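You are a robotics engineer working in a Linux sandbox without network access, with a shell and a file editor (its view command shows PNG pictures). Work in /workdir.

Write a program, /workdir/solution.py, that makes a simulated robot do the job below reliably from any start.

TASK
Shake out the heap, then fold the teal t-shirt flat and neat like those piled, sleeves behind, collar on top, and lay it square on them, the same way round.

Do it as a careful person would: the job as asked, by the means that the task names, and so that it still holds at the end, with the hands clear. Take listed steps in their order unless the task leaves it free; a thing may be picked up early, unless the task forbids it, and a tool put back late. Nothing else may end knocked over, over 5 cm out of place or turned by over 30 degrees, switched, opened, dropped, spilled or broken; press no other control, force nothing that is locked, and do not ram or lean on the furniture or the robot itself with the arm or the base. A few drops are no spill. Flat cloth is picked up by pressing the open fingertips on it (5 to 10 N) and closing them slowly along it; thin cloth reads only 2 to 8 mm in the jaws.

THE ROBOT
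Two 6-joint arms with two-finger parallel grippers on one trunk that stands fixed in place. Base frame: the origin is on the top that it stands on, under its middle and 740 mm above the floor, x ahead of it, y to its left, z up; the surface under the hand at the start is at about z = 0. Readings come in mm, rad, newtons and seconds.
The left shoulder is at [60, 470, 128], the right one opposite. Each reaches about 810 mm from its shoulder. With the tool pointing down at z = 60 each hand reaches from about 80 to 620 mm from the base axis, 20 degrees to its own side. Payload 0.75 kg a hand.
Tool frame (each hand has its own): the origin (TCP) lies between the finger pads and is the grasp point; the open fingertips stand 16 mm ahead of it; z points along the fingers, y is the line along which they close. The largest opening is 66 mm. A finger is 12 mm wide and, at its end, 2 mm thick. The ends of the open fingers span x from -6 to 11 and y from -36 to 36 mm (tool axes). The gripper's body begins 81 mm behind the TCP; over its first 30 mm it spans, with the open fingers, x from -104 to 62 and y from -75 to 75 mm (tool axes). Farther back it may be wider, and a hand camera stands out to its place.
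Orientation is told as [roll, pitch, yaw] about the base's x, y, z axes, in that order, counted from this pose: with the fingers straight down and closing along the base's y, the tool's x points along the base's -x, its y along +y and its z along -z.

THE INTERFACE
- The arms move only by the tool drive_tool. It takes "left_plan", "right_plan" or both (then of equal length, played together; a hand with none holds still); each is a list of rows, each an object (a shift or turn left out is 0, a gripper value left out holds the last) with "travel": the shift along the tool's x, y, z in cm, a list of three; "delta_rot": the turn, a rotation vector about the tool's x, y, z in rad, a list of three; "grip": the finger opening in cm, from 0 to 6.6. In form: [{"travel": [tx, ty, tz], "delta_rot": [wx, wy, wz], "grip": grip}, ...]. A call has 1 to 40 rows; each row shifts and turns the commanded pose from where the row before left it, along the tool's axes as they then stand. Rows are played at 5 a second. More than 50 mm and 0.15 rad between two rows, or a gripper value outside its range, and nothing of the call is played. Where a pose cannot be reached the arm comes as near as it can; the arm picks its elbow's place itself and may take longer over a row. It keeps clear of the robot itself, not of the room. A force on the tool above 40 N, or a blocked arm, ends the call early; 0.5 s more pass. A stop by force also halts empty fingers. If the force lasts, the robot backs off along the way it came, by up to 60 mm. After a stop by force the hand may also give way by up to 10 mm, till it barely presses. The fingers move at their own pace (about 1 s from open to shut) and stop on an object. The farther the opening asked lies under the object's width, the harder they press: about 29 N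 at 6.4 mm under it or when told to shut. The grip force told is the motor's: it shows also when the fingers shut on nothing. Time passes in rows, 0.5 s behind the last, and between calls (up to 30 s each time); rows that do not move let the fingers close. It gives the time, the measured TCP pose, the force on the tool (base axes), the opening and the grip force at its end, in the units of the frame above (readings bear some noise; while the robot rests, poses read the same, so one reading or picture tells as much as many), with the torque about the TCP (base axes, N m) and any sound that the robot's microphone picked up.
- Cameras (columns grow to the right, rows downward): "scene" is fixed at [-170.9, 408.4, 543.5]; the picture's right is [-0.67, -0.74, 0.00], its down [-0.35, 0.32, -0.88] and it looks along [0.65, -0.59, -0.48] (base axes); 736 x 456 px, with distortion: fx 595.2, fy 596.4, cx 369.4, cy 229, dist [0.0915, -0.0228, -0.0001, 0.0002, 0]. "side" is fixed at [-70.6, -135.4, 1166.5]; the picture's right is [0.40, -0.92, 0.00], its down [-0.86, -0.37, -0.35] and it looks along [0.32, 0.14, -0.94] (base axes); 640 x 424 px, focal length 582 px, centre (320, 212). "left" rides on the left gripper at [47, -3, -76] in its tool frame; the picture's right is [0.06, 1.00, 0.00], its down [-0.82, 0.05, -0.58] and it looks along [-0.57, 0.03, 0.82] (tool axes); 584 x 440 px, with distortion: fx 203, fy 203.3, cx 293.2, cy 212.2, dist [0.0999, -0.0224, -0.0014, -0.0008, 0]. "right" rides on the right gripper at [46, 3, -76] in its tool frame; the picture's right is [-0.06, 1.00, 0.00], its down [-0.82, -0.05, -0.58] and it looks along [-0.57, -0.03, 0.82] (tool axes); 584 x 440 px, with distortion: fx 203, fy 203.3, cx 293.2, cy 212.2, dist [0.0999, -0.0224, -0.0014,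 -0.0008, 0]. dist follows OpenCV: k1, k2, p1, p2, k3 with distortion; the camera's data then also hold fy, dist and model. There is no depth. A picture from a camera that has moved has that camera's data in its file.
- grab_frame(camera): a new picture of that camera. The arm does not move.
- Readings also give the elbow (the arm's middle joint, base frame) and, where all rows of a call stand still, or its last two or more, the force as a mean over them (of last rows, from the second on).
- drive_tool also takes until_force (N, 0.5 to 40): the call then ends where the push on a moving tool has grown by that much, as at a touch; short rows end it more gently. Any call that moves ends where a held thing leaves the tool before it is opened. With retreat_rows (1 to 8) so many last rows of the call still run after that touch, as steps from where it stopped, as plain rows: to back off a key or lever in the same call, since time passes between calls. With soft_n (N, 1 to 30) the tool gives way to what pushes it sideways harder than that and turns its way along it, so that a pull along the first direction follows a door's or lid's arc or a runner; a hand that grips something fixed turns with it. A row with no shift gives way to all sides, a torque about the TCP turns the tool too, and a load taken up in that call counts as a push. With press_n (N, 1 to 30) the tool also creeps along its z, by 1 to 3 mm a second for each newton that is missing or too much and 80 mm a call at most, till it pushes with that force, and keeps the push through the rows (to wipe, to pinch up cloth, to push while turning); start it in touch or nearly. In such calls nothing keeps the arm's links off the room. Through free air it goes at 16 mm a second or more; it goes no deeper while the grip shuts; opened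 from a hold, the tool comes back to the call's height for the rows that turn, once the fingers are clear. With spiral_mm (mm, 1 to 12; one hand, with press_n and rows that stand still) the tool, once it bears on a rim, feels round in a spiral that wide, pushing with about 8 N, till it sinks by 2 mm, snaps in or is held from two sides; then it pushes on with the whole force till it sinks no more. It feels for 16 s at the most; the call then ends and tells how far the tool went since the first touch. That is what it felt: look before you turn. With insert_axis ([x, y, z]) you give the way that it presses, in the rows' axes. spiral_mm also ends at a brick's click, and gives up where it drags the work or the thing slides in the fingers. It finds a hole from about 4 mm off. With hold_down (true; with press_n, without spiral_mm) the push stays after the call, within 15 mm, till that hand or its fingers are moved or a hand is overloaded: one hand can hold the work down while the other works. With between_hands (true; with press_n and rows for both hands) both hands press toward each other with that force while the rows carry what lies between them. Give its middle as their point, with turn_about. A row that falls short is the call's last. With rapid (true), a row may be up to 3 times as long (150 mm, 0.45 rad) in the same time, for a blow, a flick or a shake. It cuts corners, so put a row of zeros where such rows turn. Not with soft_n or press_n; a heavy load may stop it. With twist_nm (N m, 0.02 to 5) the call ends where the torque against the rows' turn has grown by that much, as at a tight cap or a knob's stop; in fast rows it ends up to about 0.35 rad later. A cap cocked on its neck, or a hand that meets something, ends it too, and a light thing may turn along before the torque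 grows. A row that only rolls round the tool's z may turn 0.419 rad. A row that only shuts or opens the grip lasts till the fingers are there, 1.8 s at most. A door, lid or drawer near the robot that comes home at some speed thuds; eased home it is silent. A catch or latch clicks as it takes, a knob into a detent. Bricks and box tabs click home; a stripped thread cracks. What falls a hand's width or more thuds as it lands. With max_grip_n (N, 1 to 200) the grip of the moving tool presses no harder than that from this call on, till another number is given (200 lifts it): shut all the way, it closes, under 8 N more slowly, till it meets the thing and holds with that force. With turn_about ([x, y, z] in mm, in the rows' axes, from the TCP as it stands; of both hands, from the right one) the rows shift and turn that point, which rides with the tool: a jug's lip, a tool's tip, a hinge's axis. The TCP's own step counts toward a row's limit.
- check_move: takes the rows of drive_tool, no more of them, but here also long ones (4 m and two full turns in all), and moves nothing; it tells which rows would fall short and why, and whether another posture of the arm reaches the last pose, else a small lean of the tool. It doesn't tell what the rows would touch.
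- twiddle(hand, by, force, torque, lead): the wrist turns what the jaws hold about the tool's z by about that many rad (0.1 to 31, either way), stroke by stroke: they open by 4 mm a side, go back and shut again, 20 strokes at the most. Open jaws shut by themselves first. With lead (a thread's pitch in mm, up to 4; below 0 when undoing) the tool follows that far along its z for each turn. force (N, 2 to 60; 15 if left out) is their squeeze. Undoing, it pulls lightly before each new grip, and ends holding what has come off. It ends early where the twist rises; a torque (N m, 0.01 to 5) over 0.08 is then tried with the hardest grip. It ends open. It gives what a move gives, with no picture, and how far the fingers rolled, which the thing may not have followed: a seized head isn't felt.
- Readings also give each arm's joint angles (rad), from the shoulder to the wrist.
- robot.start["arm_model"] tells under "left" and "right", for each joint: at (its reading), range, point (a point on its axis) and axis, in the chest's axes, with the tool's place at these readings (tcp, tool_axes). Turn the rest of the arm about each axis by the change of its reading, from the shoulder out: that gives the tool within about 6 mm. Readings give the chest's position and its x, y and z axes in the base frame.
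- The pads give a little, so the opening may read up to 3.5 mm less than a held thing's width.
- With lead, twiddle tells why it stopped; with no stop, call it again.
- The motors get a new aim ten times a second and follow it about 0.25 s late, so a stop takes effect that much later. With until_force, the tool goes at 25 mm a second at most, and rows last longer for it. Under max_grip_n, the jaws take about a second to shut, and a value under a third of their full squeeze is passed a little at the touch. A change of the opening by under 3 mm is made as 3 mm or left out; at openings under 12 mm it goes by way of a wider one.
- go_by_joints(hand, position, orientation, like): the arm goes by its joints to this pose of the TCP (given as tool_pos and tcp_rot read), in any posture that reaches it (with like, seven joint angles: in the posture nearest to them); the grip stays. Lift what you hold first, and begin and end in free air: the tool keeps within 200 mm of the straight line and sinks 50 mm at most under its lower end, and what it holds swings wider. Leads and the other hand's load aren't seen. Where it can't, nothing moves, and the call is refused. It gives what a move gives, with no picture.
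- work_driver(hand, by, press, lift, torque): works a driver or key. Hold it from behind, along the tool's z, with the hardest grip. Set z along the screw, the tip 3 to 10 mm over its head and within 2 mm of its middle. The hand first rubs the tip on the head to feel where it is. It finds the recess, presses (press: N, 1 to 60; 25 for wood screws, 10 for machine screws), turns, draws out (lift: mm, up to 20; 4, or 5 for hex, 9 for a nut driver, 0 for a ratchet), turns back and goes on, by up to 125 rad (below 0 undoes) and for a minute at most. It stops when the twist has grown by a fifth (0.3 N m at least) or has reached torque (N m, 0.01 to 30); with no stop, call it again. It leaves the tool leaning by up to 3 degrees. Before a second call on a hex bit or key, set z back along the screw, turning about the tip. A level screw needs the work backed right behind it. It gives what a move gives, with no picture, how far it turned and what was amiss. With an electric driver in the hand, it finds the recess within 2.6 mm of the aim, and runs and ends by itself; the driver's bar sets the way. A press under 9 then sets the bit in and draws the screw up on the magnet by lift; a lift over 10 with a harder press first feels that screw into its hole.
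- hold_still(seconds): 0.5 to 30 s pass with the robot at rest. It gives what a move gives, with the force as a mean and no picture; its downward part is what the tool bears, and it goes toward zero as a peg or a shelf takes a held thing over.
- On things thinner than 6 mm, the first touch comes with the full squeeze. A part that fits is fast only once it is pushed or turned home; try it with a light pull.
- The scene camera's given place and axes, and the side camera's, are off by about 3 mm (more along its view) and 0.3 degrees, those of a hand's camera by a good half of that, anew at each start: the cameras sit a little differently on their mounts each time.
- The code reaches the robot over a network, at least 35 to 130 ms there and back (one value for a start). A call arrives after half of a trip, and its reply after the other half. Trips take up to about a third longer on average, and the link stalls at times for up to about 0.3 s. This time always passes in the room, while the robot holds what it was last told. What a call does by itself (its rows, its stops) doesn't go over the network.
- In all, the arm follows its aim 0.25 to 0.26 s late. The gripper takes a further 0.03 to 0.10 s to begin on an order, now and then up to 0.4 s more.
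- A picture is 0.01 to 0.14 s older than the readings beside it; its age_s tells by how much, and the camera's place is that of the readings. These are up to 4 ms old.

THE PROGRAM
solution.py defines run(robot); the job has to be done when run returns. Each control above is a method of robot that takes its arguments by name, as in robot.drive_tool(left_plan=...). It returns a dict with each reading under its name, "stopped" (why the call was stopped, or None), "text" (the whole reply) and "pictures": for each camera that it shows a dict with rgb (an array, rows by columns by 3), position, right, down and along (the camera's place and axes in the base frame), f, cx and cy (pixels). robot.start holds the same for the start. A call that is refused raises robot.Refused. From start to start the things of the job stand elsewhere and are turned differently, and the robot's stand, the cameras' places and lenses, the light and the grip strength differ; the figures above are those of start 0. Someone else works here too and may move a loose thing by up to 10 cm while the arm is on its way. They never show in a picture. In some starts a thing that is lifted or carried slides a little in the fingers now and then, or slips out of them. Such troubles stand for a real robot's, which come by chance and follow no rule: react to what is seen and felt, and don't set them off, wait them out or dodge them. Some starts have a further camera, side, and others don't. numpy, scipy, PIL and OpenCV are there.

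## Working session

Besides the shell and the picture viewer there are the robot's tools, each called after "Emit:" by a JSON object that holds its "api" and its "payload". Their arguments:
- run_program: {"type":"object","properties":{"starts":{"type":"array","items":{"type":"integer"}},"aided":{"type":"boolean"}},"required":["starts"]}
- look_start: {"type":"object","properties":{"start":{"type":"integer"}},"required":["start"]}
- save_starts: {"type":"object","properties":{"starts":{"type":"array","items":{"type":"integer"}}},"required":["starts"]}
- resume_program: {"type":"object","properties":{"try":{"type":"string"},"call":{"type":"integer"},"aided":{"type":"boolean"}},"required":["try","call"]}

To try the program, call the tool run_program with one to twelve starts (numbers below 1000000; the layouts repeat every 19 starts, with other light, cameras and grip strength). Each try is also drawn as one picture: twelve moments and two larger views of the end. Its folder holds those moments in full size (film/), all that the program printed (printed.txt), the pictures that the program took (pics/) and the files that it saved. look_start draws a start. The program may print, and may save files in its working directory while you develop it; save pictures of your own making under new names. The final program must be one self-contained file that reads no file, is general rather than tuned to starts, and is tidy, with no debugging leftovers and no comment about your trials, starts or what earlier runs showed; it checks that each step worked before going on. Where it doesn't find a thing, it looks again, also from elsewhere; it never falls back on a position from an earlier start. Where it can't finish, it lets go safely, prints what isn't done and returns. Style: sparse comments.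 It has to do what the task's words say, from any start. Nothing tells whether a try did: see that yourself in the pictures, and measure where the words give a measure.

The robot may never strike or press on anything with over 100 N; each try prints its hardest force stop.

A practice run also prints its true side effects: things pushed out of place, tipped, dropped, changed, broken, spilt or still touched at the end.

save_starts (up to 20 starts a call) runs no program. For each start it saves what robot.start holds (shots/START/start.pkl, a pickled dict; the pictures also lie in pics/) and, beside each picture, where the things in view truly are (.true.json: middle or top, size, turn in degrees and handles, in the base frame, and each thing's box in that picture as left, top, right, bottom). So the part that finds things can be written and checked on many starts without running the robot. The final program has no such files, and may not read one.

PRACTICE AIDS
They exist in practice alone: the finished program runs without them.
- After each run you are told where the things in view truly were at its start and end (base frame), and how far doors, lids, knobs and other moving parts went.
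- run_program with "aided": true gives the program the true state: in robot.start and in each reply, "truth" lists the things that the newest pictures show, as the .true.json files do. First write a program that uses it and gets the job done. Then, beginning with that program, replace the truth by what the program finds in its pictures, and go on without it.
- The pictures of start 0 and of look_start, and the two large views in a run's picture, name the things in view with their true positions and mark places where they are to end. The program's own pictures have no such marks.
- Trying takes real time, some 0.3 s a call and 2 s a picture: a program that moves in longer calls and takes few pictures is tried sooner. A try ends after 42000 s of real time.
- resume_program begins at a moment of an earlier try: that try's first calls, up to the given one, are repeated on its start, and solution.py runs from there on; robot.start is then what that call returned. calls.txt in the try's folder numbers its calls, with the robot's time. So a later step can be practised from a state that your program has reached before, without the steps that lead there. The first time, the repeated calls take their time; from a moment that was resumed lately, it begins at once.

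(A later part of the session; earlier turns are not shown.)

View /workdir/v/a.png

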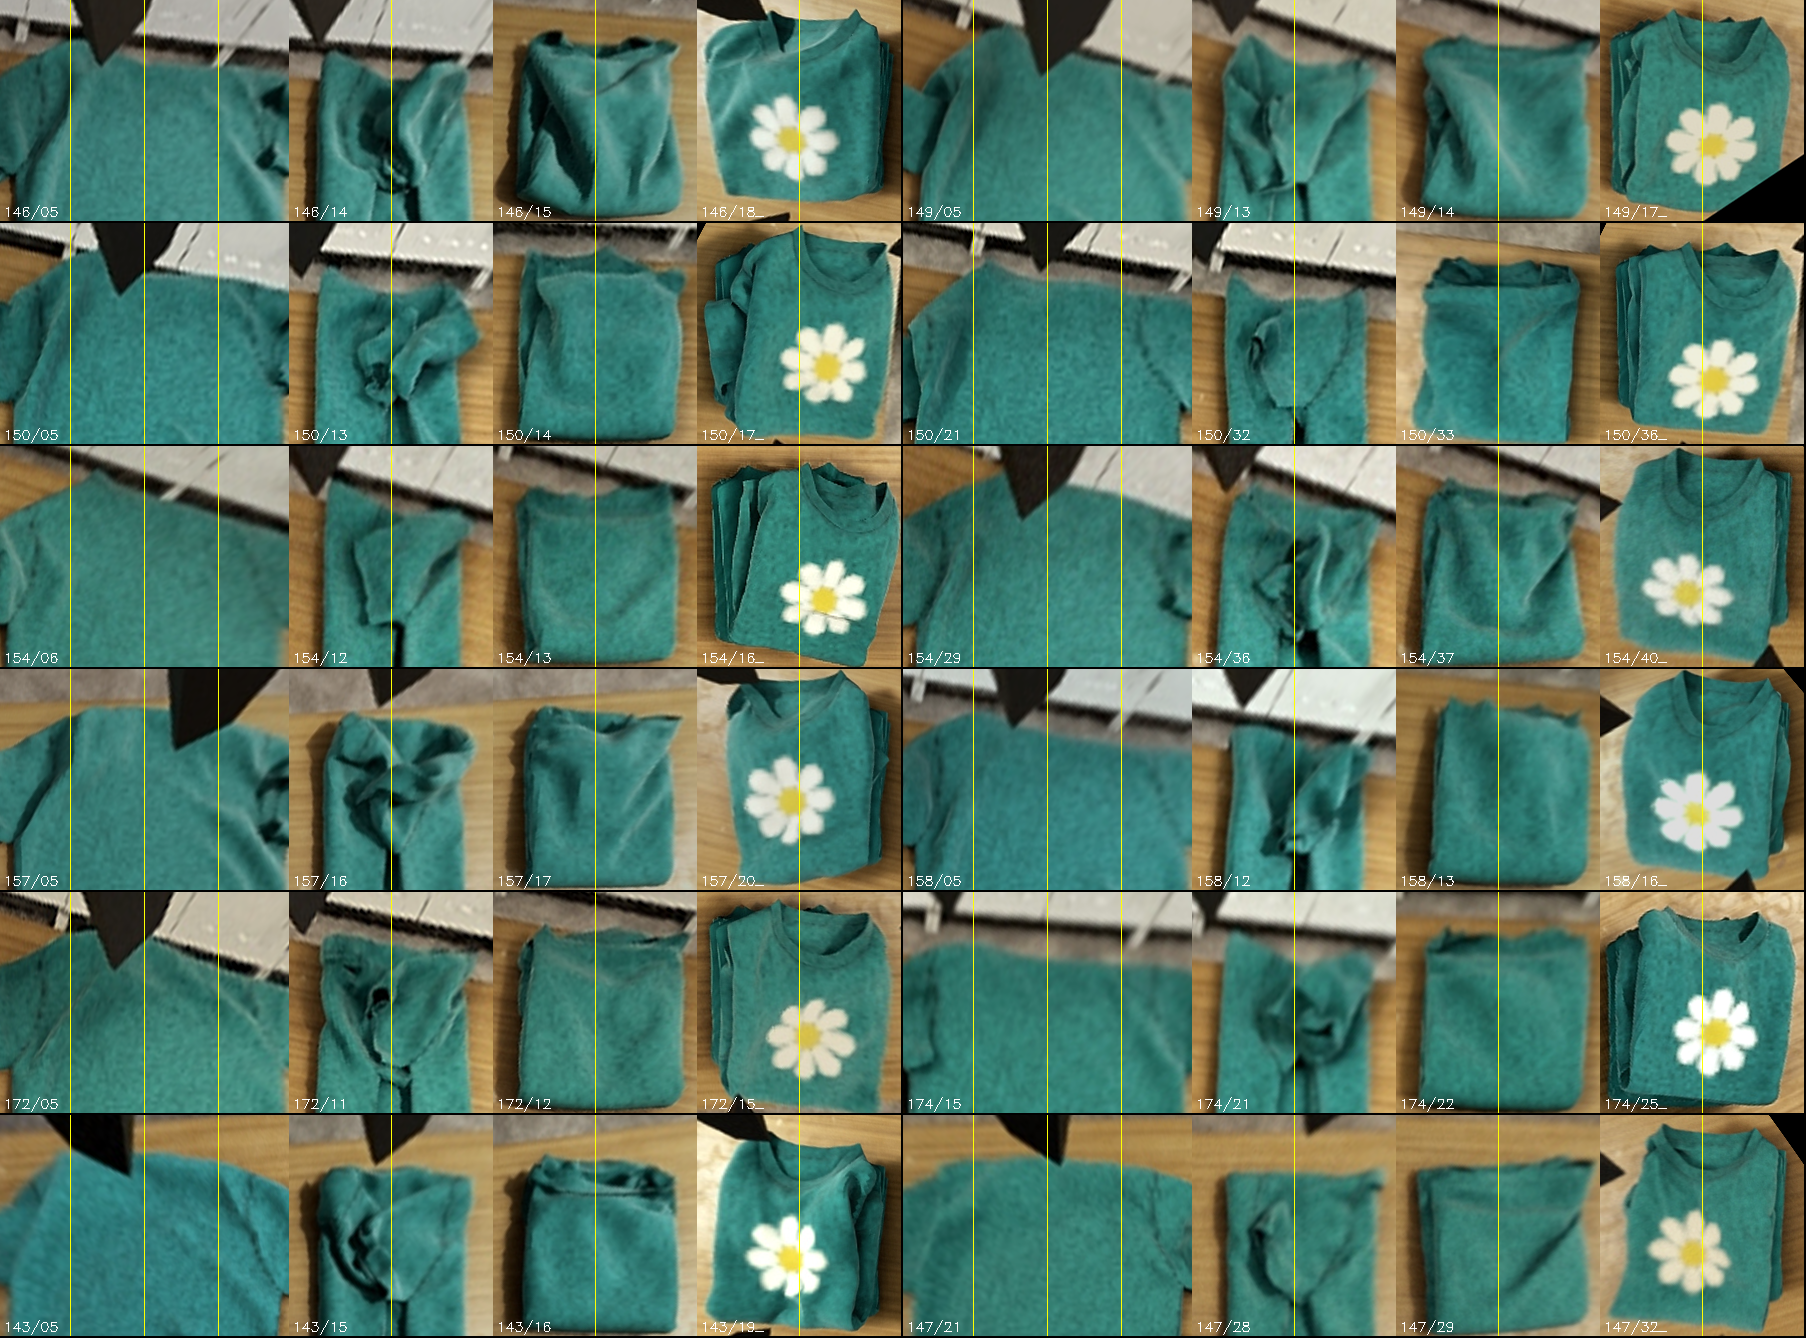

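```bash
cd /workdir; ls; wc -l src/*.py solution.py; ls runs | tail -5
```

```text
adv.py
ap.py
br.py
ce.py
ch.py
ck.py
ck2.py
cls.py
co.py
crop.py
cu.py
cx.py
dv.py
ed.py
fake.py
fake2.py
fake3.py
fake4.py
fake5.py
fake6.py
fake7.py
fi.py
fin.py
fl.py
fr.py
fv.py
ga.py
hd.py
hm.py
hs.py
lay.py
lay2.py
lay3.py
lay4.py
lk.py
ln.py
ls_.py
mast.py
mast2.py
mk.sh
mont.py
old
ort.py
p1.py
p2.py
p3.py
p4.py
pc.py
pics
piles.pkl
pk.py
pk2.py
pl.py
pv.py
queue.txt
raw.py
reg.py
reg2.py
reg3.py
rg.py
rh.py
rs.py
runs
se.py
seq.py
sft.py
sh.py
shots
sl.py
solution.py
src
st.py
stack.py
start0
stn.py
sv.py
t1.py
t2.py
t3.py
t4.py
tables.pkl
tb.py
tm.py
util.py
v
vr.py
wp.py
xv.py
   118 src/dbg.py
    11 src/e10.py
    13 src/e11.py
    15 src/e12.py
    19 src/e13.py
    17 src/e14.py
    20 src/e2.py
    15 src/e20.py
    68 src/e21.py
    22 src/e22.py
    31 src/e23.py
    21 src/e24.py
    36 src/e25.py
     2 src/e26.py
    16 src/e3.py
    18 src/e4.py
    39 src/e5.py
     6 src/e6.py
    10 src/e7.py
    11 src/e8.py
    11 src/e9.py
   968 src/job.py
   423 src/motion.py
   205 src/shapes.py
   329 src/vision.py
  1925 solution.py
  4369 total
045_start158
045_start159
045_start172
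045_start174
046_start149
```

```bash
cd /workdir; cat src/job.py
```

```text
LEANS = grid((-0.9, 0.9), (-0.9, 0.9), (13, 13))
LOOKOUTS = [(450, 200), (450, -250), (-100, 280), (-100, -280), (350, 520), (350, -520)]
FOLD_GRIP = 58.0
ROUNDS = 40
LAST_RESTART = 25


class Grasp:
    """A wish to pinch the cloth at place, closing along a direction; spin is how the hand is to turn afterwards."""

    def __init__(self, place, closing, lean=UPRIGHT, opening=45.0, spin=0.0, leeway=0.6, force=9.0):
        self.place, self.closing, self.lean = place, closing, lean
        self.opening, self.spin, self.leeway, self.force = opening, spin, leeway, force


class Job:
    def __init__(self, robot):
        self.mover = Mover(robot)
        self.go = self.mover.go
        self.arms = self.left, self.right = self.mover.arms
        self.eyes = Eyes(self.mover)
        self.pile = self.sight = self.station = None
        self.twist, self.released, self.tried = {}, [], []
        self.surplus, self.drift = 0.0, np.zeros(2)
        self.rounds = self.lays = self.spreads = self.unrollings = self.refolds = 0

    # Looking

    def survey(self):
        views = self.eyes.calibrate()
        views += self.find_pile(views)
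        self.table = depth_inside(table_top(views))
        self.sight = Sight(views, 4.0, self.pile)
        self.plan_station()

    def arm_for(self, *points):
        """The arm that reaches all these points most easily."""
        return min(self.arms, key=lambda arm: max(self.effort(arm, point) for point in points))

    def effort(self, arm, point):
        """Grows from zero where a point on the table is far, behind the mast or close to the arm's base."""
        distance = arm.distance(point)
        past_mast = abs(perp(heading(arm.azimuth(point))) @ arm.shoulder[:2])
        behind = max(95 - past_mast, 0) * (distance > arm.distance((0, 0)) - 10)
        return 0.05 * abs(distance - 400) + max(distance - 590, 0) + 4 * behind + 4 * max(185 - distance, 0)

    def find_pile(self, views, known=None):
        """Find the pile where it is known or among the flowers in views, else look round. Returns the further views."""
        taken = []
        for spot in [None] + LOOKOUTS:
            if spot:
                views = self.eyes.look(spot, [self.arm_for(spot)])
                taken += views
            guesses = []
            for guess in (place for view in views for place in flowers(view, 42.0)):
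                if all(norm(guess - other) > 70 for other in guesses):
                    guesses.append(guess)
            guesses.sort(key=lambda guess: fit_pile(views, at(guess, 42.0))[1])
            for guess in ([] if known is None or spot else [known]) + guesses[:2]:
                close = self.view_closely(guess)
                taken += close
                flower = locate_flower(close, at(guess, 42.0))
                if flower is not None:
                    pile, cost = fit_pile(close, flower)
                    if cost < 22 and 190 < pile.length < 260 and 150 < pile.width < 215:
                        self.pile = pile
                        return taken
        raise Setback("the pile is not found")

    def view_closely(self, centre):
        arm = self.arm_for(centre)
        other = self.right if arm is self.left else self.left
        if norm(other.tip[:2] - centre) < 400:
            self.rest([other])
        return [view for back, swing in ((130, 0.3), (20, -0.25))
                for view in self.eyes.look(centre, [arm], 290.0, back, swing)]

    def pile_moved(self, sight):
        plain = morph(self.pile.footprint(), cv2.MORPH_ERODE, 14) & ~near(self.pile.flower, 75)
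        return area(sight.wood & plain) > 400

    def observe(self, centre=None, height=3.0):
        """Look at the shirt until all of its outline has been seen."""
        if centre is None:
            centre = self.sight.points.mean(0) if len(self.sight.points) else self.station.place((200, 0))
        views = []
        for back, swing in ((200, 0.0), (260, 0.4), (170, -0.3)):
            views += self.eyes.look(centre, back=back, swing=swing)
            self.sight = Sight(views, height, self.pile)
            if self.pile_moved(self.sight):
                self.find_pile(views)
                self.plan_station()
                self.sight = Sight(views, height, self.pile)
            if len(self.sight.points):
                centre = self.sight.points.mean(0)
                rim = (self.sight.depth < -6) & (self.sight.depth > -16) & (self.table > 0) & self.open_top()
                if area(morph(rim & ~self.sight.seen, cv2.MORPH_OPEN, 2)) < 150:
                    break
        if area(self.sight.cloth) < 15000:
            raise Unseen("the shirt is not seen on the table")
        return self.sight

    def open_top(self):
        """The map without the pile and the robot's feet."""
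        taken = self.pile.footprint() | near((0, 0), 54)
        for arm in self.arms:
            x, y = arm.shoulder[:2]
            taken |= near((x, y), 105) | (abs(MAP_X - x + 140) < 110) & (abs(MAP_Y - y) < 55)
        return ~taken

    def plan_station(self):
        """Choose where the shirt is to be spread: clear of all things, and within reach for every fold."""
        room = np.minimum(depth_inside(self.open_top()), depth_inside(~self.pile.footprint()) - 8)
        body = np.r_[SHIRT_OUTLINE, grid((50, 370), (-110, 110), (7, 5)), grid((-12, 20), (-172, 172), (2, 2))]

        def frame(x):
            return Frame(x[:2], x[2] / 300)

        def lying(x):
            points = frame(x).place(body)
            edge, top, free = sample(self.table, points), body[:, 0] > 365, sample(room, points).min()
            overhang, mast = max(10 - edge[top].min(), 0), np.linalg.norm(points, axis=1).min()
            return (3 * max(6 - free, 0) + 0.2 * max(30 - free, 0) + max(20 - edge[~top].min(), 0)
                    + 0.3 * overhang + 0.7 * max(overhang - 55, 0) + 4 * max(62 - mast, 0))

        def cost(x):
            return lying(x) + self.awkwardness(frame(x))

        guesses = [(x, y, 300 * angle) for angle in np.arange(-0.9, 0.91, 0.15)
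                   for x, y in sorted(grid((20, 160), (-150, 150), (8, 13)), key=lambda p: lying((*p, 300 * angle)))[:16]]
        first = np.array(min(guesses, key=cost))
        best = minimize(cost, first, method="Nelder-Mead",
                        options=dict(initial_simplex=first + 15 * np.eye(4, 3), maxfev=120, xatol=1, fatol=0.2))
        self.station = frame(best.x)

    def awkwardness(self, frame):
        """How hard it is for the arms to lay and fold a shirt that lies in frame."""
        cost = 0.0
        for (s, half, z), inward, forward, toe in (((-6, 160, 20), 0.42, 0.42, 0.7), ((4, 66, 3), 0.5, 0, 0)):
            poses = {}
            for arm in self.arms:
                tip = at(frame.place((s, half * arm.side)), z)
                lean = forward * frame.along - arm.side * inward * frame.across
                poses[arm] = tip, arm.axes_for(tip, frame.angle - arm.side * (np.pi / 2 + toe), lean)
                cost += 0.3 * max(arm.distance(tip) - 540, 0) + 0.3 * max(240 - arm.distance(tip), 0)
            cost += 2 * max(18 - self.mover.clearance(poses), 0)
        for arm in self.arms:
            cost += 0.4 * max(arm.distance(frame.place((424, 143 * arm.side))) - arm.reach(460) + 10, 0)
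            cost += 0.1 * max(arm.distance(frame.place((360, 70 * arm.side))) - 600, 0)
            sleeve = frame.place([(330, 230 * arm.side), (330, -40 * arm.side)])
            cost += 0.1 * min(max(self.effort(a, point) for point in sleeve) for a in self.arms)
        return cost

    # Handling

    def raise_hand(self, arm):
        """Take a hand up from the table: straight, or else by the way that leaves it the most room."""
        if arm.tip[2] > 135:
            return
        ways = sorted((at(heading(angle), 0.2) for angle in np.arange(8) * np.pi / 4),
                      key=lambda way: -self.mover.clearance({arm: (arm.tip + 50 * way, arm.pose()[1])}))
        for shift in [np.zeros(3)] + [70 * way for way in ways[:3]]:
            try:
                return self.go({arm: [dict(tip=arm.tip + shift), dict(tip=at(arm.tip + shift, 140))]})
            except Setback:
                continue
        raise Setback("a hand cannot be raised")

    def rest(self, arms):
        for arm in arms:
            self.raise_hand(arm)
        self.mover.travel({arm: dict(tip=arm.home, yaw=0.0, lean=UPRIGHT) for arm in arms})

    def floor_at(self, place):
        inside = abs(self.pile.coords(place)) < (self.pile.length / 2 + 10, self.pile.width / 2 + 10)
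        return self.pile.height + 8 if inside.all() else 0.0

    def room_for(self, arm, tip, axes, opening, others):
        """The least gap from a hand at that pose to the robot, the table and the pile."""
        body = arm.balls(tip, axes)[1:]
        fingers = np.c_[tip + np.outer((1, -1), axes[:, 1]) * opening / 2, (2, 2)]
        return min(self.mover.clearance({arm: (tip, axes), **others}), gap(fingers, arm.fixed),
                   arm.mast_gap(tip, axes, opening), (body[1:, 2] - body[1:, 3]).min(),
                   self.pile.gap(body if tip[2] > 20 else np.r_[body, fingers]) - 3)

    def unease(self, arm, tip, yaw, lean):
        """Above zero where a pose strains the arm or brings it close to the robot, the table or the pile."""
        axes = arm.axes_for(tip, yaw, lean)
        body, wrist = arm.balls(tip, axes), arm.elbow_and_wrist(tip, axes)[1]
        room = min(gap(body, arm.fixed), (body[2:, 2] - body[2:, 3]).min(), self.pile.gap(body[2:]))
        return (max(14 - room, 0) + 100 * max(arm.strain(tip, axes), 0) + 0.3 * max(120 - arm.distance(wrist), 0)
                + 60 * max(abs(arm.azimuth(wrist)) - 2.75, 0) + 100 * (tip[2] < 150) * max(0.1 - arm.bend(tip, axes), 0))

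    def eased(self, paths):
        """The paths with each hand leaning as near to what is asked as its arm easily can."""
        result = {}
        for arm, path in paths.items():
            state, last, result[arm] = dict(tip=arm.tip, yaw=arm.yaw, lean=arm.lean), UPRIGHT, []
            for step in path:
                state.update({key: step[key] for key in state if key in step})
                costs = np.linalg.norm(LEANS, axis=1) + 0.7 * np.linalg.norm(LEANS - last, axis=1)
                least = np.inf
                for k in np.argsort(costs):
                    if costs[k] >= least:
                        break
                    cost = costs[k] + 0.1 * self.unease(arm, state["tip"], state["yaw"], state["lean"] + LEANS[k])
                    if cost < least:
                        least, last = cost, LEANS[k]
                result[arm].append(dict(step, lean=state["lean"] + last))
        return result

    def carry(self, paths, **options):
        """Move the hands that hold cloth, and check that they still do."""
        self.go(self.eased(paths), **options)
        self.check_hold(paths)

    def plan_grasps(self, grasps):
        """For each grasp the yaw and lean that keep the hand clear and its fingertips level; and the cost of all."""
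        poses, plans, total = {}, {}, 0.0
        for arm, grasp in grasps.items():
            tip, middle = at(grasp.place, self.floor_at(grasp.place)), arm.azimuth(grasp.place) - grasp.spin / 2
            options = []
            for swerve, tilt in grid((-grasp.leeway, grasp.leeway), (-0.5, 0.5), (7, 9)):
                for offset in wrap(bearing(grasp.closing) + swerve - middle + np.array([np.pi, -np.pi]) / 2):
                    if abs(offset) + abs(grasp.spin) / 2 > 2.8:
                        continue
                    yaw = middle + offset
                    lean = grasp.lean + tilt * heading(yaw)
                    axes = arm.axes_for(tip, yaw, lean)
                    room, slope = self.room_for(arm, tip, axes, grasp.opening, poses), abs(axes[2, 1])
                    cost = (25 * abs(swerve) + 30 * abs(tilt) + 6 * abs(offset) + 100 * slope + 300 * max(slope - 0.25, 0)
                            + 3 * max(14 - room, 0) + 200 * (room < 2) + 500 * max(arm.strain(tip, axes), 0)
                            + 600 * max(0.14 - arm.bend(tip, axes), 0))
                    options.append((cost, dict(yaw=yaw, lean=lean, grip=grasp.opening), axes))
            if not options:
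                return None, np.inf
            cost, plans[arm], axes = min(options, key=lambda option: option[0])
            poses[arm], total = (tip, axes), total + cost
        return plans, total

    def pinch(self, grasps):
        """Press the open fingers on the cloth and shut them, a little farther in if they stay empty."""
        plans, cost = self.plan_grasps(grasps)
        if cost > 200:
            raise Setback("no room for a hand")
        goals = {arm: dict(tip=arm.home, yaw=0.0, lean=UPRIGHT) for arm in self.arms}
        goals.update({arm: dict(plans[arm], tip=at(grasp.place, self.floor_at(grasp.place) + 135))
                      for arm, grasp in grasps.items()})
        self.mover.travel(goals)
        before = self.sight
        closer = Sight(before.views + self.eyes.glance(list(grasps)), before.height, before.pile)
        lost = {arm: max(sample(before.depth - closer.depth, grasp.place) - 7, 0) for arm, grasp in grasps.items()}
        if area(closer.wood & ~before.wood & (before.depth > 14)) > 3500 or max(lost.values()) > 35:
            raise Setback("the shirt has been moved")
        for deeper, harder in ((0, 0), (8, 2), (22, 4)):
            empty = [arm for arm in grasps if not arm.holds()]
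            if not empty:
                return
            if deeper:
                self.go({arm: [dict(plans[arm], tip=at(arm.tip, self.floor_at(arm.tip[:2]) + 60))] for arm in empty})
            self.press_and_shut({arm: closer.inward(grasps[arm].place, lost[arm] + deeper) for arm in empty},
                                grasps[empty[0]].force + harder)
        self.check_hold(grasps)

    def press_and_shut(self, spots, force):
        self.go({arm: [dict(tip=at(spot, self.floor_at(spot) + 40), speed=170)] for arm, spot in spots.items()})
        self.mover.settle(spots, (-5, 9))
        touch, sink, give = {}, {}, {}
        for arm, spot in spots.items():
            if norm(arm.true_tip()[:2] - spot) > 30:
                raise Setback("a hand does not get to its place")
            axes = arm.axes_for(at(spot, 0), arm.yaw, arm.lean)
            sink[arm] = arm.grip / 2 * abs(axes[2, 1])
            # The arm gives way the more, the farther it reaches.
            give[arm] = np.clip(3 * (arm.distance(spot) / 400)**2, 1.3, 6)
            touch[arm] = at(spot, self.floor_at(spot) + 6 - 2 * give[arm] + 6 * abs(axes[2, 0]) + sink[arm])
        self.go({arm: [dict(tip=touch[arm], speed=80)] for arm in spots})
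        for _ in range(8):
            light = [arm for arm in spots if arm.force[2] < force]
            if not light:
                break
            self.go({arm: [dict(tip=arm.tip - [0, 0, give[arm] * (0.6 if arm.force[2] > force - 2 else 1)])] for arm in light})
< truncated lines 285-688 >
... collar -= 5
        # Lifting the hem steeply draws the collar in, to where it lies on the table and within reach.
        lift = 158 + 1.15 * (378 - collar)
        top = collar - 245
        self.carry(beside([(25, 60), (45, lift), ((45 + top) / 2, max(lift, 145)), (top, 170)]), speed=150)
        coords = strip.coords(Sight(self.eyes.glance(self.arms), 4.0, self.pile).points)
        coords = coords[(abs(coords[:, 1]) < 130) & (coords[:, 0] > collar - 140)]
        if len(coords) > 500 and abs(coords[:, 0].max() - collar) < 65:
            collar = np.mean([extreme(coords[coords[:, 1] * side > 20], (1, 0))[0] + 2 for side in (1, -1)])
            strip = Frame(strip.place((0, np.clip(borders(coords, collar - 85, collar - 35).mean(), -20, 20))), strip.angle)
        end = collar - 2 * length + 392
        self.carry(chain(beside([(end - 115, 155), (end - 50, 100)], -0.15), beside([(end - 12, 50), (end, 28)], -0.3)),
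                   speed=170)
        self.release({arm: strip.along for arm in self.arms})
        return Frame(strip.place((collar - length, 0)), strip.angle)

    def packet_frame(self, guess):
        """Check the packet that lies at about guess. Its frame starts at the middle of its fold and points to the collar."""
        coords = guess.coords(self.observe(guess.place((110, 0)), 12.0).points)
        fold = borders(coords[:, ::-1], -50, 50)[0]
        low, high = (guess.place((fold + s, borders(coords, fold + s - 25, fold + s + 25).mean())) for s in (40, 150))
        angle = guess.angle + wrap(bearing(high - low) - guess.angle) / 2
        packet = Frame(low - 40 * heading(angle), angle)
        size = np.ptp(packet.coords(self.sight.points), axis=0)
        if (abs(size - (self.pile.length - 3, self.pile.width + 3)).max() > self.limit(19)
                or area(self.sight.cloth) < 0.8 * size.prod() or self.face_up()):
            raise Spoilt("the folded shirt is not square or not of the pile's size")
        self.surplus = max(size[0] - self.pile.length + 2, 0)
        return packet

    # Stacking

    def aim(self):
        """Where the packet's fold is to lie for it to be square on the pile, but clear of the arms' bases."""
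        shift = np.zeros(2)
        for arm in self.arms:
            nearest = min(map(arm.distance, self.pile.corners()))
            shift += unit(self.pile.origin - arm.shoulder[:2]) * np.clip(120 - nearest, 0, 6)
        return Frame(self.pile.place(((self.pile.length + self.surplus) / 2, 0) - self.drift) + shift, self.pile.angle)

    def flipping(self, packet):
        """Paths on which both hands take the packet by its fold to hang before the pile, and then lay it on."""
        aim, top = self.aim(), self.pile.height
        aim = Frame(aim.origin, packet.angle + wrap(aim.angle - packet.angle))
        lift = self.abreast(packet, FOLD_GRIP, [(15, 75), (35, 140), (60, 200), (80, 260), (80, top + 255)])
        swing = self.swing_to(Frame(packet.place((80, 0)), packet.angle), FOLD_GRIP,
                              Frame(aim.place((-243, 0)), aim.angle), FOLD_GRIP, (top + 255, top + 255))
        lower = chain(self.abreast(aim, FOLD_GRIP, [(-243, top + 203), (-213, top + 190), (-156, top + 154)]),
                      self.abreast(aim, FOLD_GRIP, [(-98, top + 99)], 0.5, -0.15),
                      self.abreast(aim, FOLD_GRIP, [(-51, top + 44), (-25, top + 18)], 0.5, -0.3))
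        return chain(lift, swing), lower

    def both_can_stack(self, packet):
        self.twist = {arm: -arm.side * np.pi / 2 for arm in self.arms}
        paths = self.eased(chain(*self.flipping(packet)))
        return abs(wrap(self.pile.angle - packet.angle)) < 1.6 and self.mover.allows(paths) and all(
            self.unease(arm, step["tip"], step["yaw"], step["lean"]) < 6 and norm(step["tip"][:2]) > 110
            and arm.distance(step["tip"]) < arm.reach(step["tip"][2]) + 5 for arm, path in paths.items() for step in path)

    def check_pile(self, arms):
        if self.pile_moved(Sight(self.eyes.glance(arms), 4.0)):
            raise Spoilt("the pile has been moved")

    def stack_with_both(self, packet):
        """Lift the packet by both ends of its fold and lay it face up on the pile."""
        self.take_pair({arm: Grasp(packet.place((10, FOLD_GRIP * arm.side)), packet.along, -0.5 * arm.side * packet.across,
                                   48.0, wrap(self.pile.angle - packet.angle), 0.2, 12.0) for arm in self.arms})
        bring, lower = self.flipping(packet)
        self.carry(chain(bring, self.pause(3)), speed=150)
        self.check_pile(self.arms)
        self.carry(lower, speed=120)
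        self.release({arm: self.pile.along for arm in self.arms})

    def stack_with_one(self, packet):
        """Lift the packet by the middle of its fold and lay it face up on the pile."""
        aim, spot = self.aim(), packet.place((23, 0))
        arm = self.arm_for(spot, aim.place((-36, 0)), aim.place((-180, 0)))
        drift = arm.azimuth(aim.place((-36, 0))) - arm.azimuth(spot)
        spin = wrap(aim.angle - packet.angle - drift)

        def path(short):
            return [dict(tip=at(aim.place((s - short, 0)), self.pile.height + z), lean=-lean * aim.along, yaw=yaw)
                    for s, z, lean in ((-263, 260, 0), (-263, 185, 0), (-218, 175, 0), (-158, 140, 0.1), (-103, 90, 0.3),
                                       (-58, 40, 0.6), (-33, 16, 0.6))]

        # A deep pinch raises a ridge that keeps the hanging packet flat.
        self.pinch({arm: Grasp(spot, packet.along, opening=OPEN, spin=spin, leeway=0.0)})
        yaw = arm.yaw + drift + spin
        # A hand that cannot lean back draws the fold along as it lets go, so it has to stop short.
        last = self.eased({arm: path(0)})[arm][-1]
        over, *lower = path(np.clip(28 * (0.56 + arm.axes_for(**last)[:2, 2] @ aim.along), 0, 17))
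        self.carry({arm: [dict(tip=at(packet.place((s, 0)), z)) for s, z in ((30, 75), (55, 130), (85, 180), (130, 290))]},
                   speed=150)
        self.carry({arm: arm.route(**over) + [dict(rows=3)]}, speed=150)
        self.check_pile([arm])
        self.carry({arm: lower}, speed=120)
        self.release({arm: aim.along}, 30)

    def smooth(self, spots):
        """At each spot along the pile's middle, set the fingertips down and part them to flatten the cloth."""
        arm = self.arm_for(*(self.pile.place((s, 0)) for s in spots))
        for s in spots:
            place = self.pile.place((s, 0))
            plans, cost = self.plan_grasps({arm: Grasp(place, self.pile.across, opening=12.0, leeway=0.15)})
            if cost > 200:
                continue
            self.mover.travel({arm: dict(plans[arm], tip=at(place, 140))})
            self.go({arm: [dict(tip=at(place, self.pile.height + 22), speed=90)]})
            for _ in range(8):
                if arm.force[2] > 6:
                    break
                self.go({arm: [dict(tip=arm.tip - [0, 0, 4])]})
            self.go({arm: [dict(grip=OPEN, rows=7), dict(tip=at(place, 140))]})

    def stack(self, guess, both):
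        packet = self.packet_frame(guess)
        self.find_pile(self.sight.views, self.pile.flower)
        if both and self.both_can_stack(packet):
            self.stack_with_both(packet)
        else:
            self.stack_with_one(packet)
            attempt(lambda: self.smooth((-20, -65, -80)))

    def faults(self):
        """Look at the shirt on the pile. Returns what is amiss with it, or None if it does not lie there."""
        pile = self.pile
        views = self.view_closely(pile.origin) + self.eyes.look(pile.origin, [self.arm_for(pile.origin)], 250.0, 40.0, 0.3)
        self.sight = Sight(views, pile.height + 2)
        flower = locate_flower(views, at(pile.flower, pile.height + 28))
        if flower is None:
            return ["its front does not show"]
        coords = pile.coords(MAP_XY[self.sight.cloth & Sight(views, pile.height + 24).cloth & near(pile.origin, 260)])
        overhang = (abs(coords) - (pile.length / 2, pile.width / 2)).max()
        showing = flower_area(views, flower) / pile.flower_area
        if flower[2] < pile.height + 10:
            return None if overhang < 22 and showing > 0.83 else ["it is only partly on the pile"]
        extremes = np.r_[coords[:, 1].min(), coords[:, 1].max(), coords[:, 0].max()]
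        sides = np.r_[borders(coords, -80, 80), borders(coords[:, ::-1], -66, 66)[1]]
        shift = pile.coords(flower[:2]) - pile.coords(pile.flower)
        if overhang < 40:
            middle = np.array([coords[:, 0].min() + sides[2] + 4, sides[0] + sides[1]]) / 2
            self.drift = np.clip(self.drift + 0.6 * middle, -12, 12)
        checks = {"it hangs over the pile's edge": overhang > 22,
                  "something sticks out": abs(extremes - sides).max() > 14.5,
                  "it lies off the pile's middle": (abs(shift + (11, 0)) > (27, 20)).any(),
                  "its front is pleated": showing < 0.83}
        return [fault for fault, found in checks.items() if found]

    def take_off(self):
        """Lift the shirt off the pile, by what hangs over or else near a shoulder, and lay it on the table."""
        points = self.sight.points[::20]
        spots = points[(sample(self.sight.depth, points) > 20) & (sample(depth_inside(self.pile.footprint()), points) < -35)]
        if not len(spots):
            spots = self.pile.place(grid((45 - self.pile.length / 2, self.pile.length / 2 - 45), (-45, 45), (2, 2)))

        def cost(option):
            arm, spot = option
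            tried = sum(norm(spot - place) < 40 for place in self.tried)
            return self.effort(arm, spot) + 0.2 * self.pile.coords(spot)[0] + 300 * tried

        arm, spot = min(((arm, spot) for arm in self.arms for spot in spots), key=cost)
        self.tried.append(spot)
        self.pinch({arm: Grasp(spot, self.pile.along, opening=60.0, leeway=1.5, force=11.0)})
        self.carry({arm: [dict(tip=at(spot, 380))]})
        self.lay_from(arm)

    # The whole job

    def recover(self):
        """After a setback, put down what is still held and get the hands up."""
        holding = [arm for arm in self.arms if arm.holds() and arm.tip[2] > 120]
        try:
            if len(holding) == 1:
                self.let_go([arm for arm in self.arms if arm not in holding])
                self.rest([arm for arm in self.arms if arm not in holding])
                self.lay_from(holding[0])
            elif holding:
                bar = Frame((self.left.tip + self.right.tip)[:2] / 2, bearing(perp(self.right.tip - self.left.tip)))
                half, height = norm(self.left.tip - self.right.tip) / 2, self.left.tip[2]
                goal = Frame(self.station.place((180, 0)), self.station.angle)
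                self.carry(chain(self.swing_to(bar, half, goal, half, (height, height)), self.abreast(goal, half, [(-80, 80)])))
        except Setback as setback:
            print(setback)
        self.let_go(self.arms)

    def let_go(self, arms):
        self.go({arm: [dict(grip=max(arm.grip, 40), rows=3)] for arm in arms})
        for arm in arms:
            self.raise_hand(arm)

    def insist(self, step, look=lambda: None):
        """Do a step; after a setback, let go, look again and do it anew."""
        for tries_left in (2, 1, 0):
            try:
                return step()
            except Setback as setback:
                if isinstance(setback, Spoilt) or not tries_left:
                    raise
                print(setback)
                self.recover()
                look()

    def face_up(self):
        return area(self.sight.white & self.sight.cloth) > 1000

    def fold_and_review(self, frame):
        """Fold the spread shirt and stack it. True if it is to stay on the pile."""
        self.lays, self.spreads, self.unrollings, self.released, self.tried = 0, 0, 0, [], []
        try:
            frame = self.fold_sides(frame)
            both = self.both_can_stack(Frame(frame.place((190, 0)), frame.angle))
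            packet = self.insist(lambda: self.fold_half(frame, self.pile.length - (12 if both else 6)),
                                 lambda: self.observe(frame.place((220, 0)), 5.0))
            self.insist(lambda: self.stack(packet, both))
        except Setback:
            self.refolds += 1
            raise
        return self.review()

    def review(self):
        """True if the shirt is to stay on the pile as it lies; else it is taken off."""
        faults = self.insist(self.faults)
        if faults is None:
            self.sight = Sight([view for spot in LOOKOUTS for view in self.eyes.look(spot, [self.arm_for(spot)])], 4.0, self.pile)
            return False
        if faults:
            print("The shirt on the pile is not neat:", "; ".join(faults))
            if self.rounds < LAST_RESTART:
                self.take_off()
                return False
        return True

    def advance(self):
        """Look at the shirt and do what comes next. True once it is to stay on the pile."""
        try:
            self.observe()
        except Unseen:
            return self.review()
        frame = self.shirt_frame()
        lie = frame or (fit_shirt(self.sight, self.released) if self.released else None)
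        hem = self.find_hem(lie)
        if frame and not self.face_up():
            # Without cloth beside both armpits, a sleeve is tucked away or the body is rolled off its seams.
            sleeves_out = self.covers(frame, (288, 172))
            smooth = area(self.sight.cloth) > 133000 - 3000 * self.unrollings
            if ((sleeves_out and smooth or self.unrollings > 2)
                    and (self.covers(frame, (320, 174), (360, 155)) or self.lays > 1 or not hem)):
                return self.fold_and_review(frame)
            if smooth and not sleeves_out or self.lays > 2 or not hem:
                self.unrollings, hem = self.unrollings + 1, None
        self.lays += 1
        if hem and self.face_up() and area(self.sight.cloth) > 100000 and self.station.coords(hem[self.left].place)[0] < 120:
            self.lays = 1
            self.turn_over(hem)
        elif hem and self.lays < 4:
            self.lay_flat(self.make_room(hem))
        else:
            self.lays, self.spreads = 0, self.spreads + 1
            self.spread(lie if self.spreads % 5 else None)
        return False


def chain(*paths):
    return {arm: [step for path in paths for step in path[arm]] for arm in paths[0]}


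def run(robot):
    job = Job(robot)
    while job.rounds < ROUNDS:
        job.rounds += 1
        try:
            if job.station is None:
                job.survey()
            if job.advance():
                break
        except (Setback, ValueError, IndexError) as setback:
            print(setback)
            attempt(job.recover)
    else:
        print("Not done: the shirt does not lie neatly folded on the pile.")
    attempt(lambda: job.rest(job.arms))
```

```bash
cd /workdir; cat src/e26.py; cat mk.sh; cp solution.py old/tidy_045.py; ./mk.sh e26; tail -5 solution.py
```

```text
def experiment(robot):
    robot.hold_still(seconds=0.5)
cd /workdir; cat src/motion.py src/vision.py src/shapes.py src/job.py src/dbg.py ${1:+src/$1.py} > solution.py; python -c "import solution"
    c=j.pile.origin;a=j.arm_for(c)
    dump('final',[v for back,swing in ((130,.3),(20,-.25)) for v in j.eyes.look(c,[a],250.,back,swing)],j,height=50.)
ROUNDS=19;LAST_RESTART=11
def experiment(robot):
    robot.hold_still(seconds=0.5)
```

Emit:
{"api": "resume_program", "payload": {"try": "045_start149", "call": 1}}

```text
start 149: the program ran to its end; ended at 4 s after 1 calls; force stops 0; side effects: none; picture: runs/047_start149/film.png
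truly, at the start (base frame, mm): teal t-shirt middle [211.0, -30.0, 32.0], its own corners (two of the hem, then the upper outer ends) [[260.0, -92.0, 1.0], [212.0, -37.0, 1.0], [264.0, 67.0, 1.0], [180.0, -119.0, 1.0]], the middle of its top edge [182.0, 52.0, 5.0], 21% lying open; folded teal t-shirt middle [421.0, 180.0, 31.0], turned 60.0 degrees; folded teal t-shirt middle [416.0, 173.0, 10.0], turned 57.0 degrees
truly, at the end (base frame, mm): teal t-shirt middle [211.0, -30.0, 32.0], its own corners (two of the hem, then the upper outer ends) [[260.0, -92.0, 1.0], [212.0, -37.0, 1.0], [264.0, 67.0, 1.0], [180.0, -119.0, 1.0]], the middle of its top edge [182.0, 52.0, 5.0], 21% lying open
```

```bash
cd /workdir; cp old/tidy_045.py solution.py; tail -5 solution.py
```

```text
            print(setback)
            attempt(job.recover)
    else:
        print("Not done: the shirt does not lie neatly folded on the pile.")
    attempt(lambda: job.rest(job.arms))
```

```bash
cd /workdir; python tb.py '045_*' 2>&1 | head -40; cat tb.py; for d in runs/045_*; do echo $d $(stat -c %Y $d/log.txt) $(ls -tr $d | head -1 | xargs -I{} stat -c %Y $d/{}) $(tail -1 $d/calls.txt | cut -c1-60) $(grep -c -i 'round' $d/log.txt); done
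```

```text
L0  045_152 /15 one  pk 218x206 pile 222x190 c 20 f -1 l  7 r  7 | med f -9 l  2 r  2 | fl  28   1 z67 a0.76 | e (4 1 -1)
L0  045_152 /32 one  pk 210x197 pile 221x189 c  7 f  7 l 12 r -8 | med f -4 l  4 r-11 | fl  27  -1 z81 a0.76 | e (1 4 5)
L0  045_152 /54 one  pk 217x183 pile 222x189 c  8 f -1 l  3 r -6 | med f-11 l  1 r-10 | fl  28  -3 z75 a0.85 | e (2 3 3)
L7  045_159 /19 one  pk 208x180 pile 223x187 c  1 f 14 l -3 r  4 | med f  1 l -9 r -4 | fl  13   6 z73 a0.74 | e (3 -3 0)
L7  045_159 /48 one  pk 218x184 pile 223x187 c -1 f 12 l  4 r -3 | med f  5 l -8 r -4 | fl  16   4 z72 a0.89 | e (3 0 -2)
L10 045_143 /19 one  pk 210x192 pile 222x190 c  4 f  8 l  0 r  1 | med f  3 l -1 r -8 | fl  13   4 z72 a0.91 | e (6 3 -2)
L14 045_147 /32 one  pk 209x188 pile 221x185 c  9 f  8 l  4 r  1 | med f  1 l -3 r -3 | fl  19   9 z69 a0.85 | e (7 3 1)
L1  045_172 /15 both pk 222x206 pile 225x187 c  7 f 13 l  4 r 12 | med f  3 l -3 r  8 | fl   7  -7 z64 a0.96 | e (1 1 3) (17 1 6)
L2  045_154 /16 both pk 214x186 pile 223x187 c -1 f 13 l-17 r 24 | med f -1 l-27 r 17 | fl   1 -23 z70 a0.92 | e (2 2 3) (16 -0 5)
L2  045_154 /40 both pk 221x189 pile 222x187 c 14 f  5 l  7 r -6 | med f -2 l  5 r-10 | fl  14  14 z69 a0.95 | e (2 2 2) (12 2 3)
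L3  045_174 /25 both pk 216x199 pile 224x191 c  6 f  3 l -1 r 16 | med f -8 l -5 r 11 | fl   9 -10 z65 a1.00 | e (-1 4 3) (12 1 3)
L5  045_157 /20 both pk 214x174 pile 222x187 c 17 f  6 l -3 r  3 | med f  3 l -8 r -7 | fl  26  -0 z78 a0.98 | e (7 3 -0) (12 -10 7)
L6  045_158 /16 both pk 221x182 pile 223x184 c 15 f -0 l  0 r  5 | med f -7 l -4 r  1 | fl  16  -2 z72 a0.94 | e (2 4 2) (13 2 1)
L13 045_146 /18 both pk 216x193 pile 221x190 c  9 f-10 l 17 r -1 | med f-12 l 11 r -5 | fl  15  -4 z72 a0.96 | e (3 1 -1) (12 -4 2)
L16 045_149 /17 both pk 217x208 pile 222x187 c  5 f  2 l -2 r  8 | med f -1 l -4 r  2 | fl  11  -3 z74 a1.00 | e (-1 3 2) (15 -1 5)
L17 045_150 /17 both pk 231x196 pile 222x188 c 15 f  7 l  3 r 20 | med f  2 l -6 r  8 | fl  14 -23 z67 a0.94 | e (1 2 -1) (18 -1 6)
L17 045_150 /36 both pk 220x191 pile 224x187 c -4 f  0 l -4 r  5 | med f -5 l -8 r  0 | fl  -2  -4 z71 a0.85 | e (2 4 2) (14 0 6)
"""table of all stackings. tb.py run..."""
from dv import *
import re
from multiprocessing import Pool
def nums(t): return [float(x) for x in re.findall(r'-?\d+\.?\d*',t)]
def one(i):
    a=jobs[i]
    f,both,pk,pf,errs,cant=a
    d=load(f);p=d['pile'];fr=S.Frame(p.origin,p.angle+np.pi);vs=d['views']
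    lo,hi=(S.Sight(vs,p.height+h).cloth for h in (2,24));m=lo&hi&S.near(p.origin,260)
    c=fr.coords(S.MAP_XY[m]);ext=[c[:,0].max()-p.length/2,-c[:,0].min()-p.length/2,c[:,1].max()-p.width/2,-c[:,1].min()-p.width/2]
    r,l=S.borders(c,-80,80);f0,c0=S.borders(c[:,::-1],-66,66)
    fl=S.locate_flower(vs,S.at(p.flower,62.))
    q=load(pf);s=S.Sight(q['views'],q['height'],q['pile']);size=np.ptp(pk.coords(s.points),axis=0)
    n=int(f.split('start')[1].split('/')[0])
    return (n%19,f'L{n%19:<2} {f[5:8]}_{n:<4}/{f[-12:-10]} {"both" if both else "one "} pk {size[0]:.0f}x{size[1]:.0f} pile {p.length:.0f}x{p.width:.0f} '+'c%3.0f f%3.0f l%3.0f r%3.0f'%tuple(ext)+' | med f%3.0f l%3.0f r%3.0f'%(-f0-p.length/2,l-p.width/2,-r-p.width/2)+
      (' none' if fl is None else ' | fl %3.0f %3.0f z%.0f a%.2f'%(*(fr.coords(fl[:2])-fr.coords(p.flower)),fl[2],S.flower_area(vs,fl)/max(getattr(p,'flower_area',6150),1)))+' | e '+' '.join('(%.0f %.0f %.0f)'%(e[:2]@fr.along,e[:2]@fr.across,e[2]) for e in errs)+(' CANT' if cant else '')+(' NS' if len(vs)<4 else ''))
jobs=[]
for r in [f for a in sys.argv[1:] for f in sorted(glob.glob('runs/'+a))]:
    if not os.path.exists(r+'/log.txt'): continue
    pk=None
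    for l in open(r+'/log.txt'):
        if l.startswith('  dump') and ' look ' in l: last=int(l.split()[1])
        if l.startswith('< packet_frame'): n=nums(l.split('Frame')[1]);pk=S.Frame(n[:2],np.radians(n[2]));pf=f'{r}/{last:02d}_look.pkl';gos=[];cant=False;both=False;live=True
        if pk is None: continue
        if l.startswith('> pinch') and live: both='left' in l and 'right' in l
        if "can't take" in l: cant=True
        if l.startswith(('> smooth','> review')): live=False
        if l.startswith('  go') and live and ' o ' in l and float(l.split(' o ')[-1])<20: gos=[np.array(nums(x.split(' e ')[1])[:3]) for x in l.split('|')[1:]]
        if l.startswith('  dump') and ' final ' in l:
            jobs.append((f'{r}/{int(l.split()[1]):02d}_final.pkl',both,pk,pf,gos,cant));pk=None
for _,t in sorted(Pool(2).map(one,range(len(jobs))),key=lambda x:('both' in x[1],x)): print(t)
runs/045_start143 1798874755 0 223 327.5 s drive_tool 0
runs/045_start146 1798874095 0 189 283.0 s drive_tool 0
runs/045_start147 1798878662 0 394 588.6 s drive_tool 0
runs/045_start149 1798873987 0 201 287.1 s drive_tool 0
runs/045_start150 1798878750 0 397 633.7 s drive_tool 0
runs/045_start152 1798883702 0 794 1147.2 s drive_tool 0
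runs/045_start154 1798882355 0 659 995.4 s drive_tool 0
runs/045_start157 1798874120 0 206 289.4 s drive_tool 0
runs/045_start158 1798874309 0 192 293.6 s drive_tool 0
runs/045_start159 1798883257 0 723 1138.5 s drive_tool 0
runs/045_start172 1798874074 0 187 286.9 s drive_tool 0
runs/045_start174 1798879192 0 416 679.2 s drive_tool 0
```

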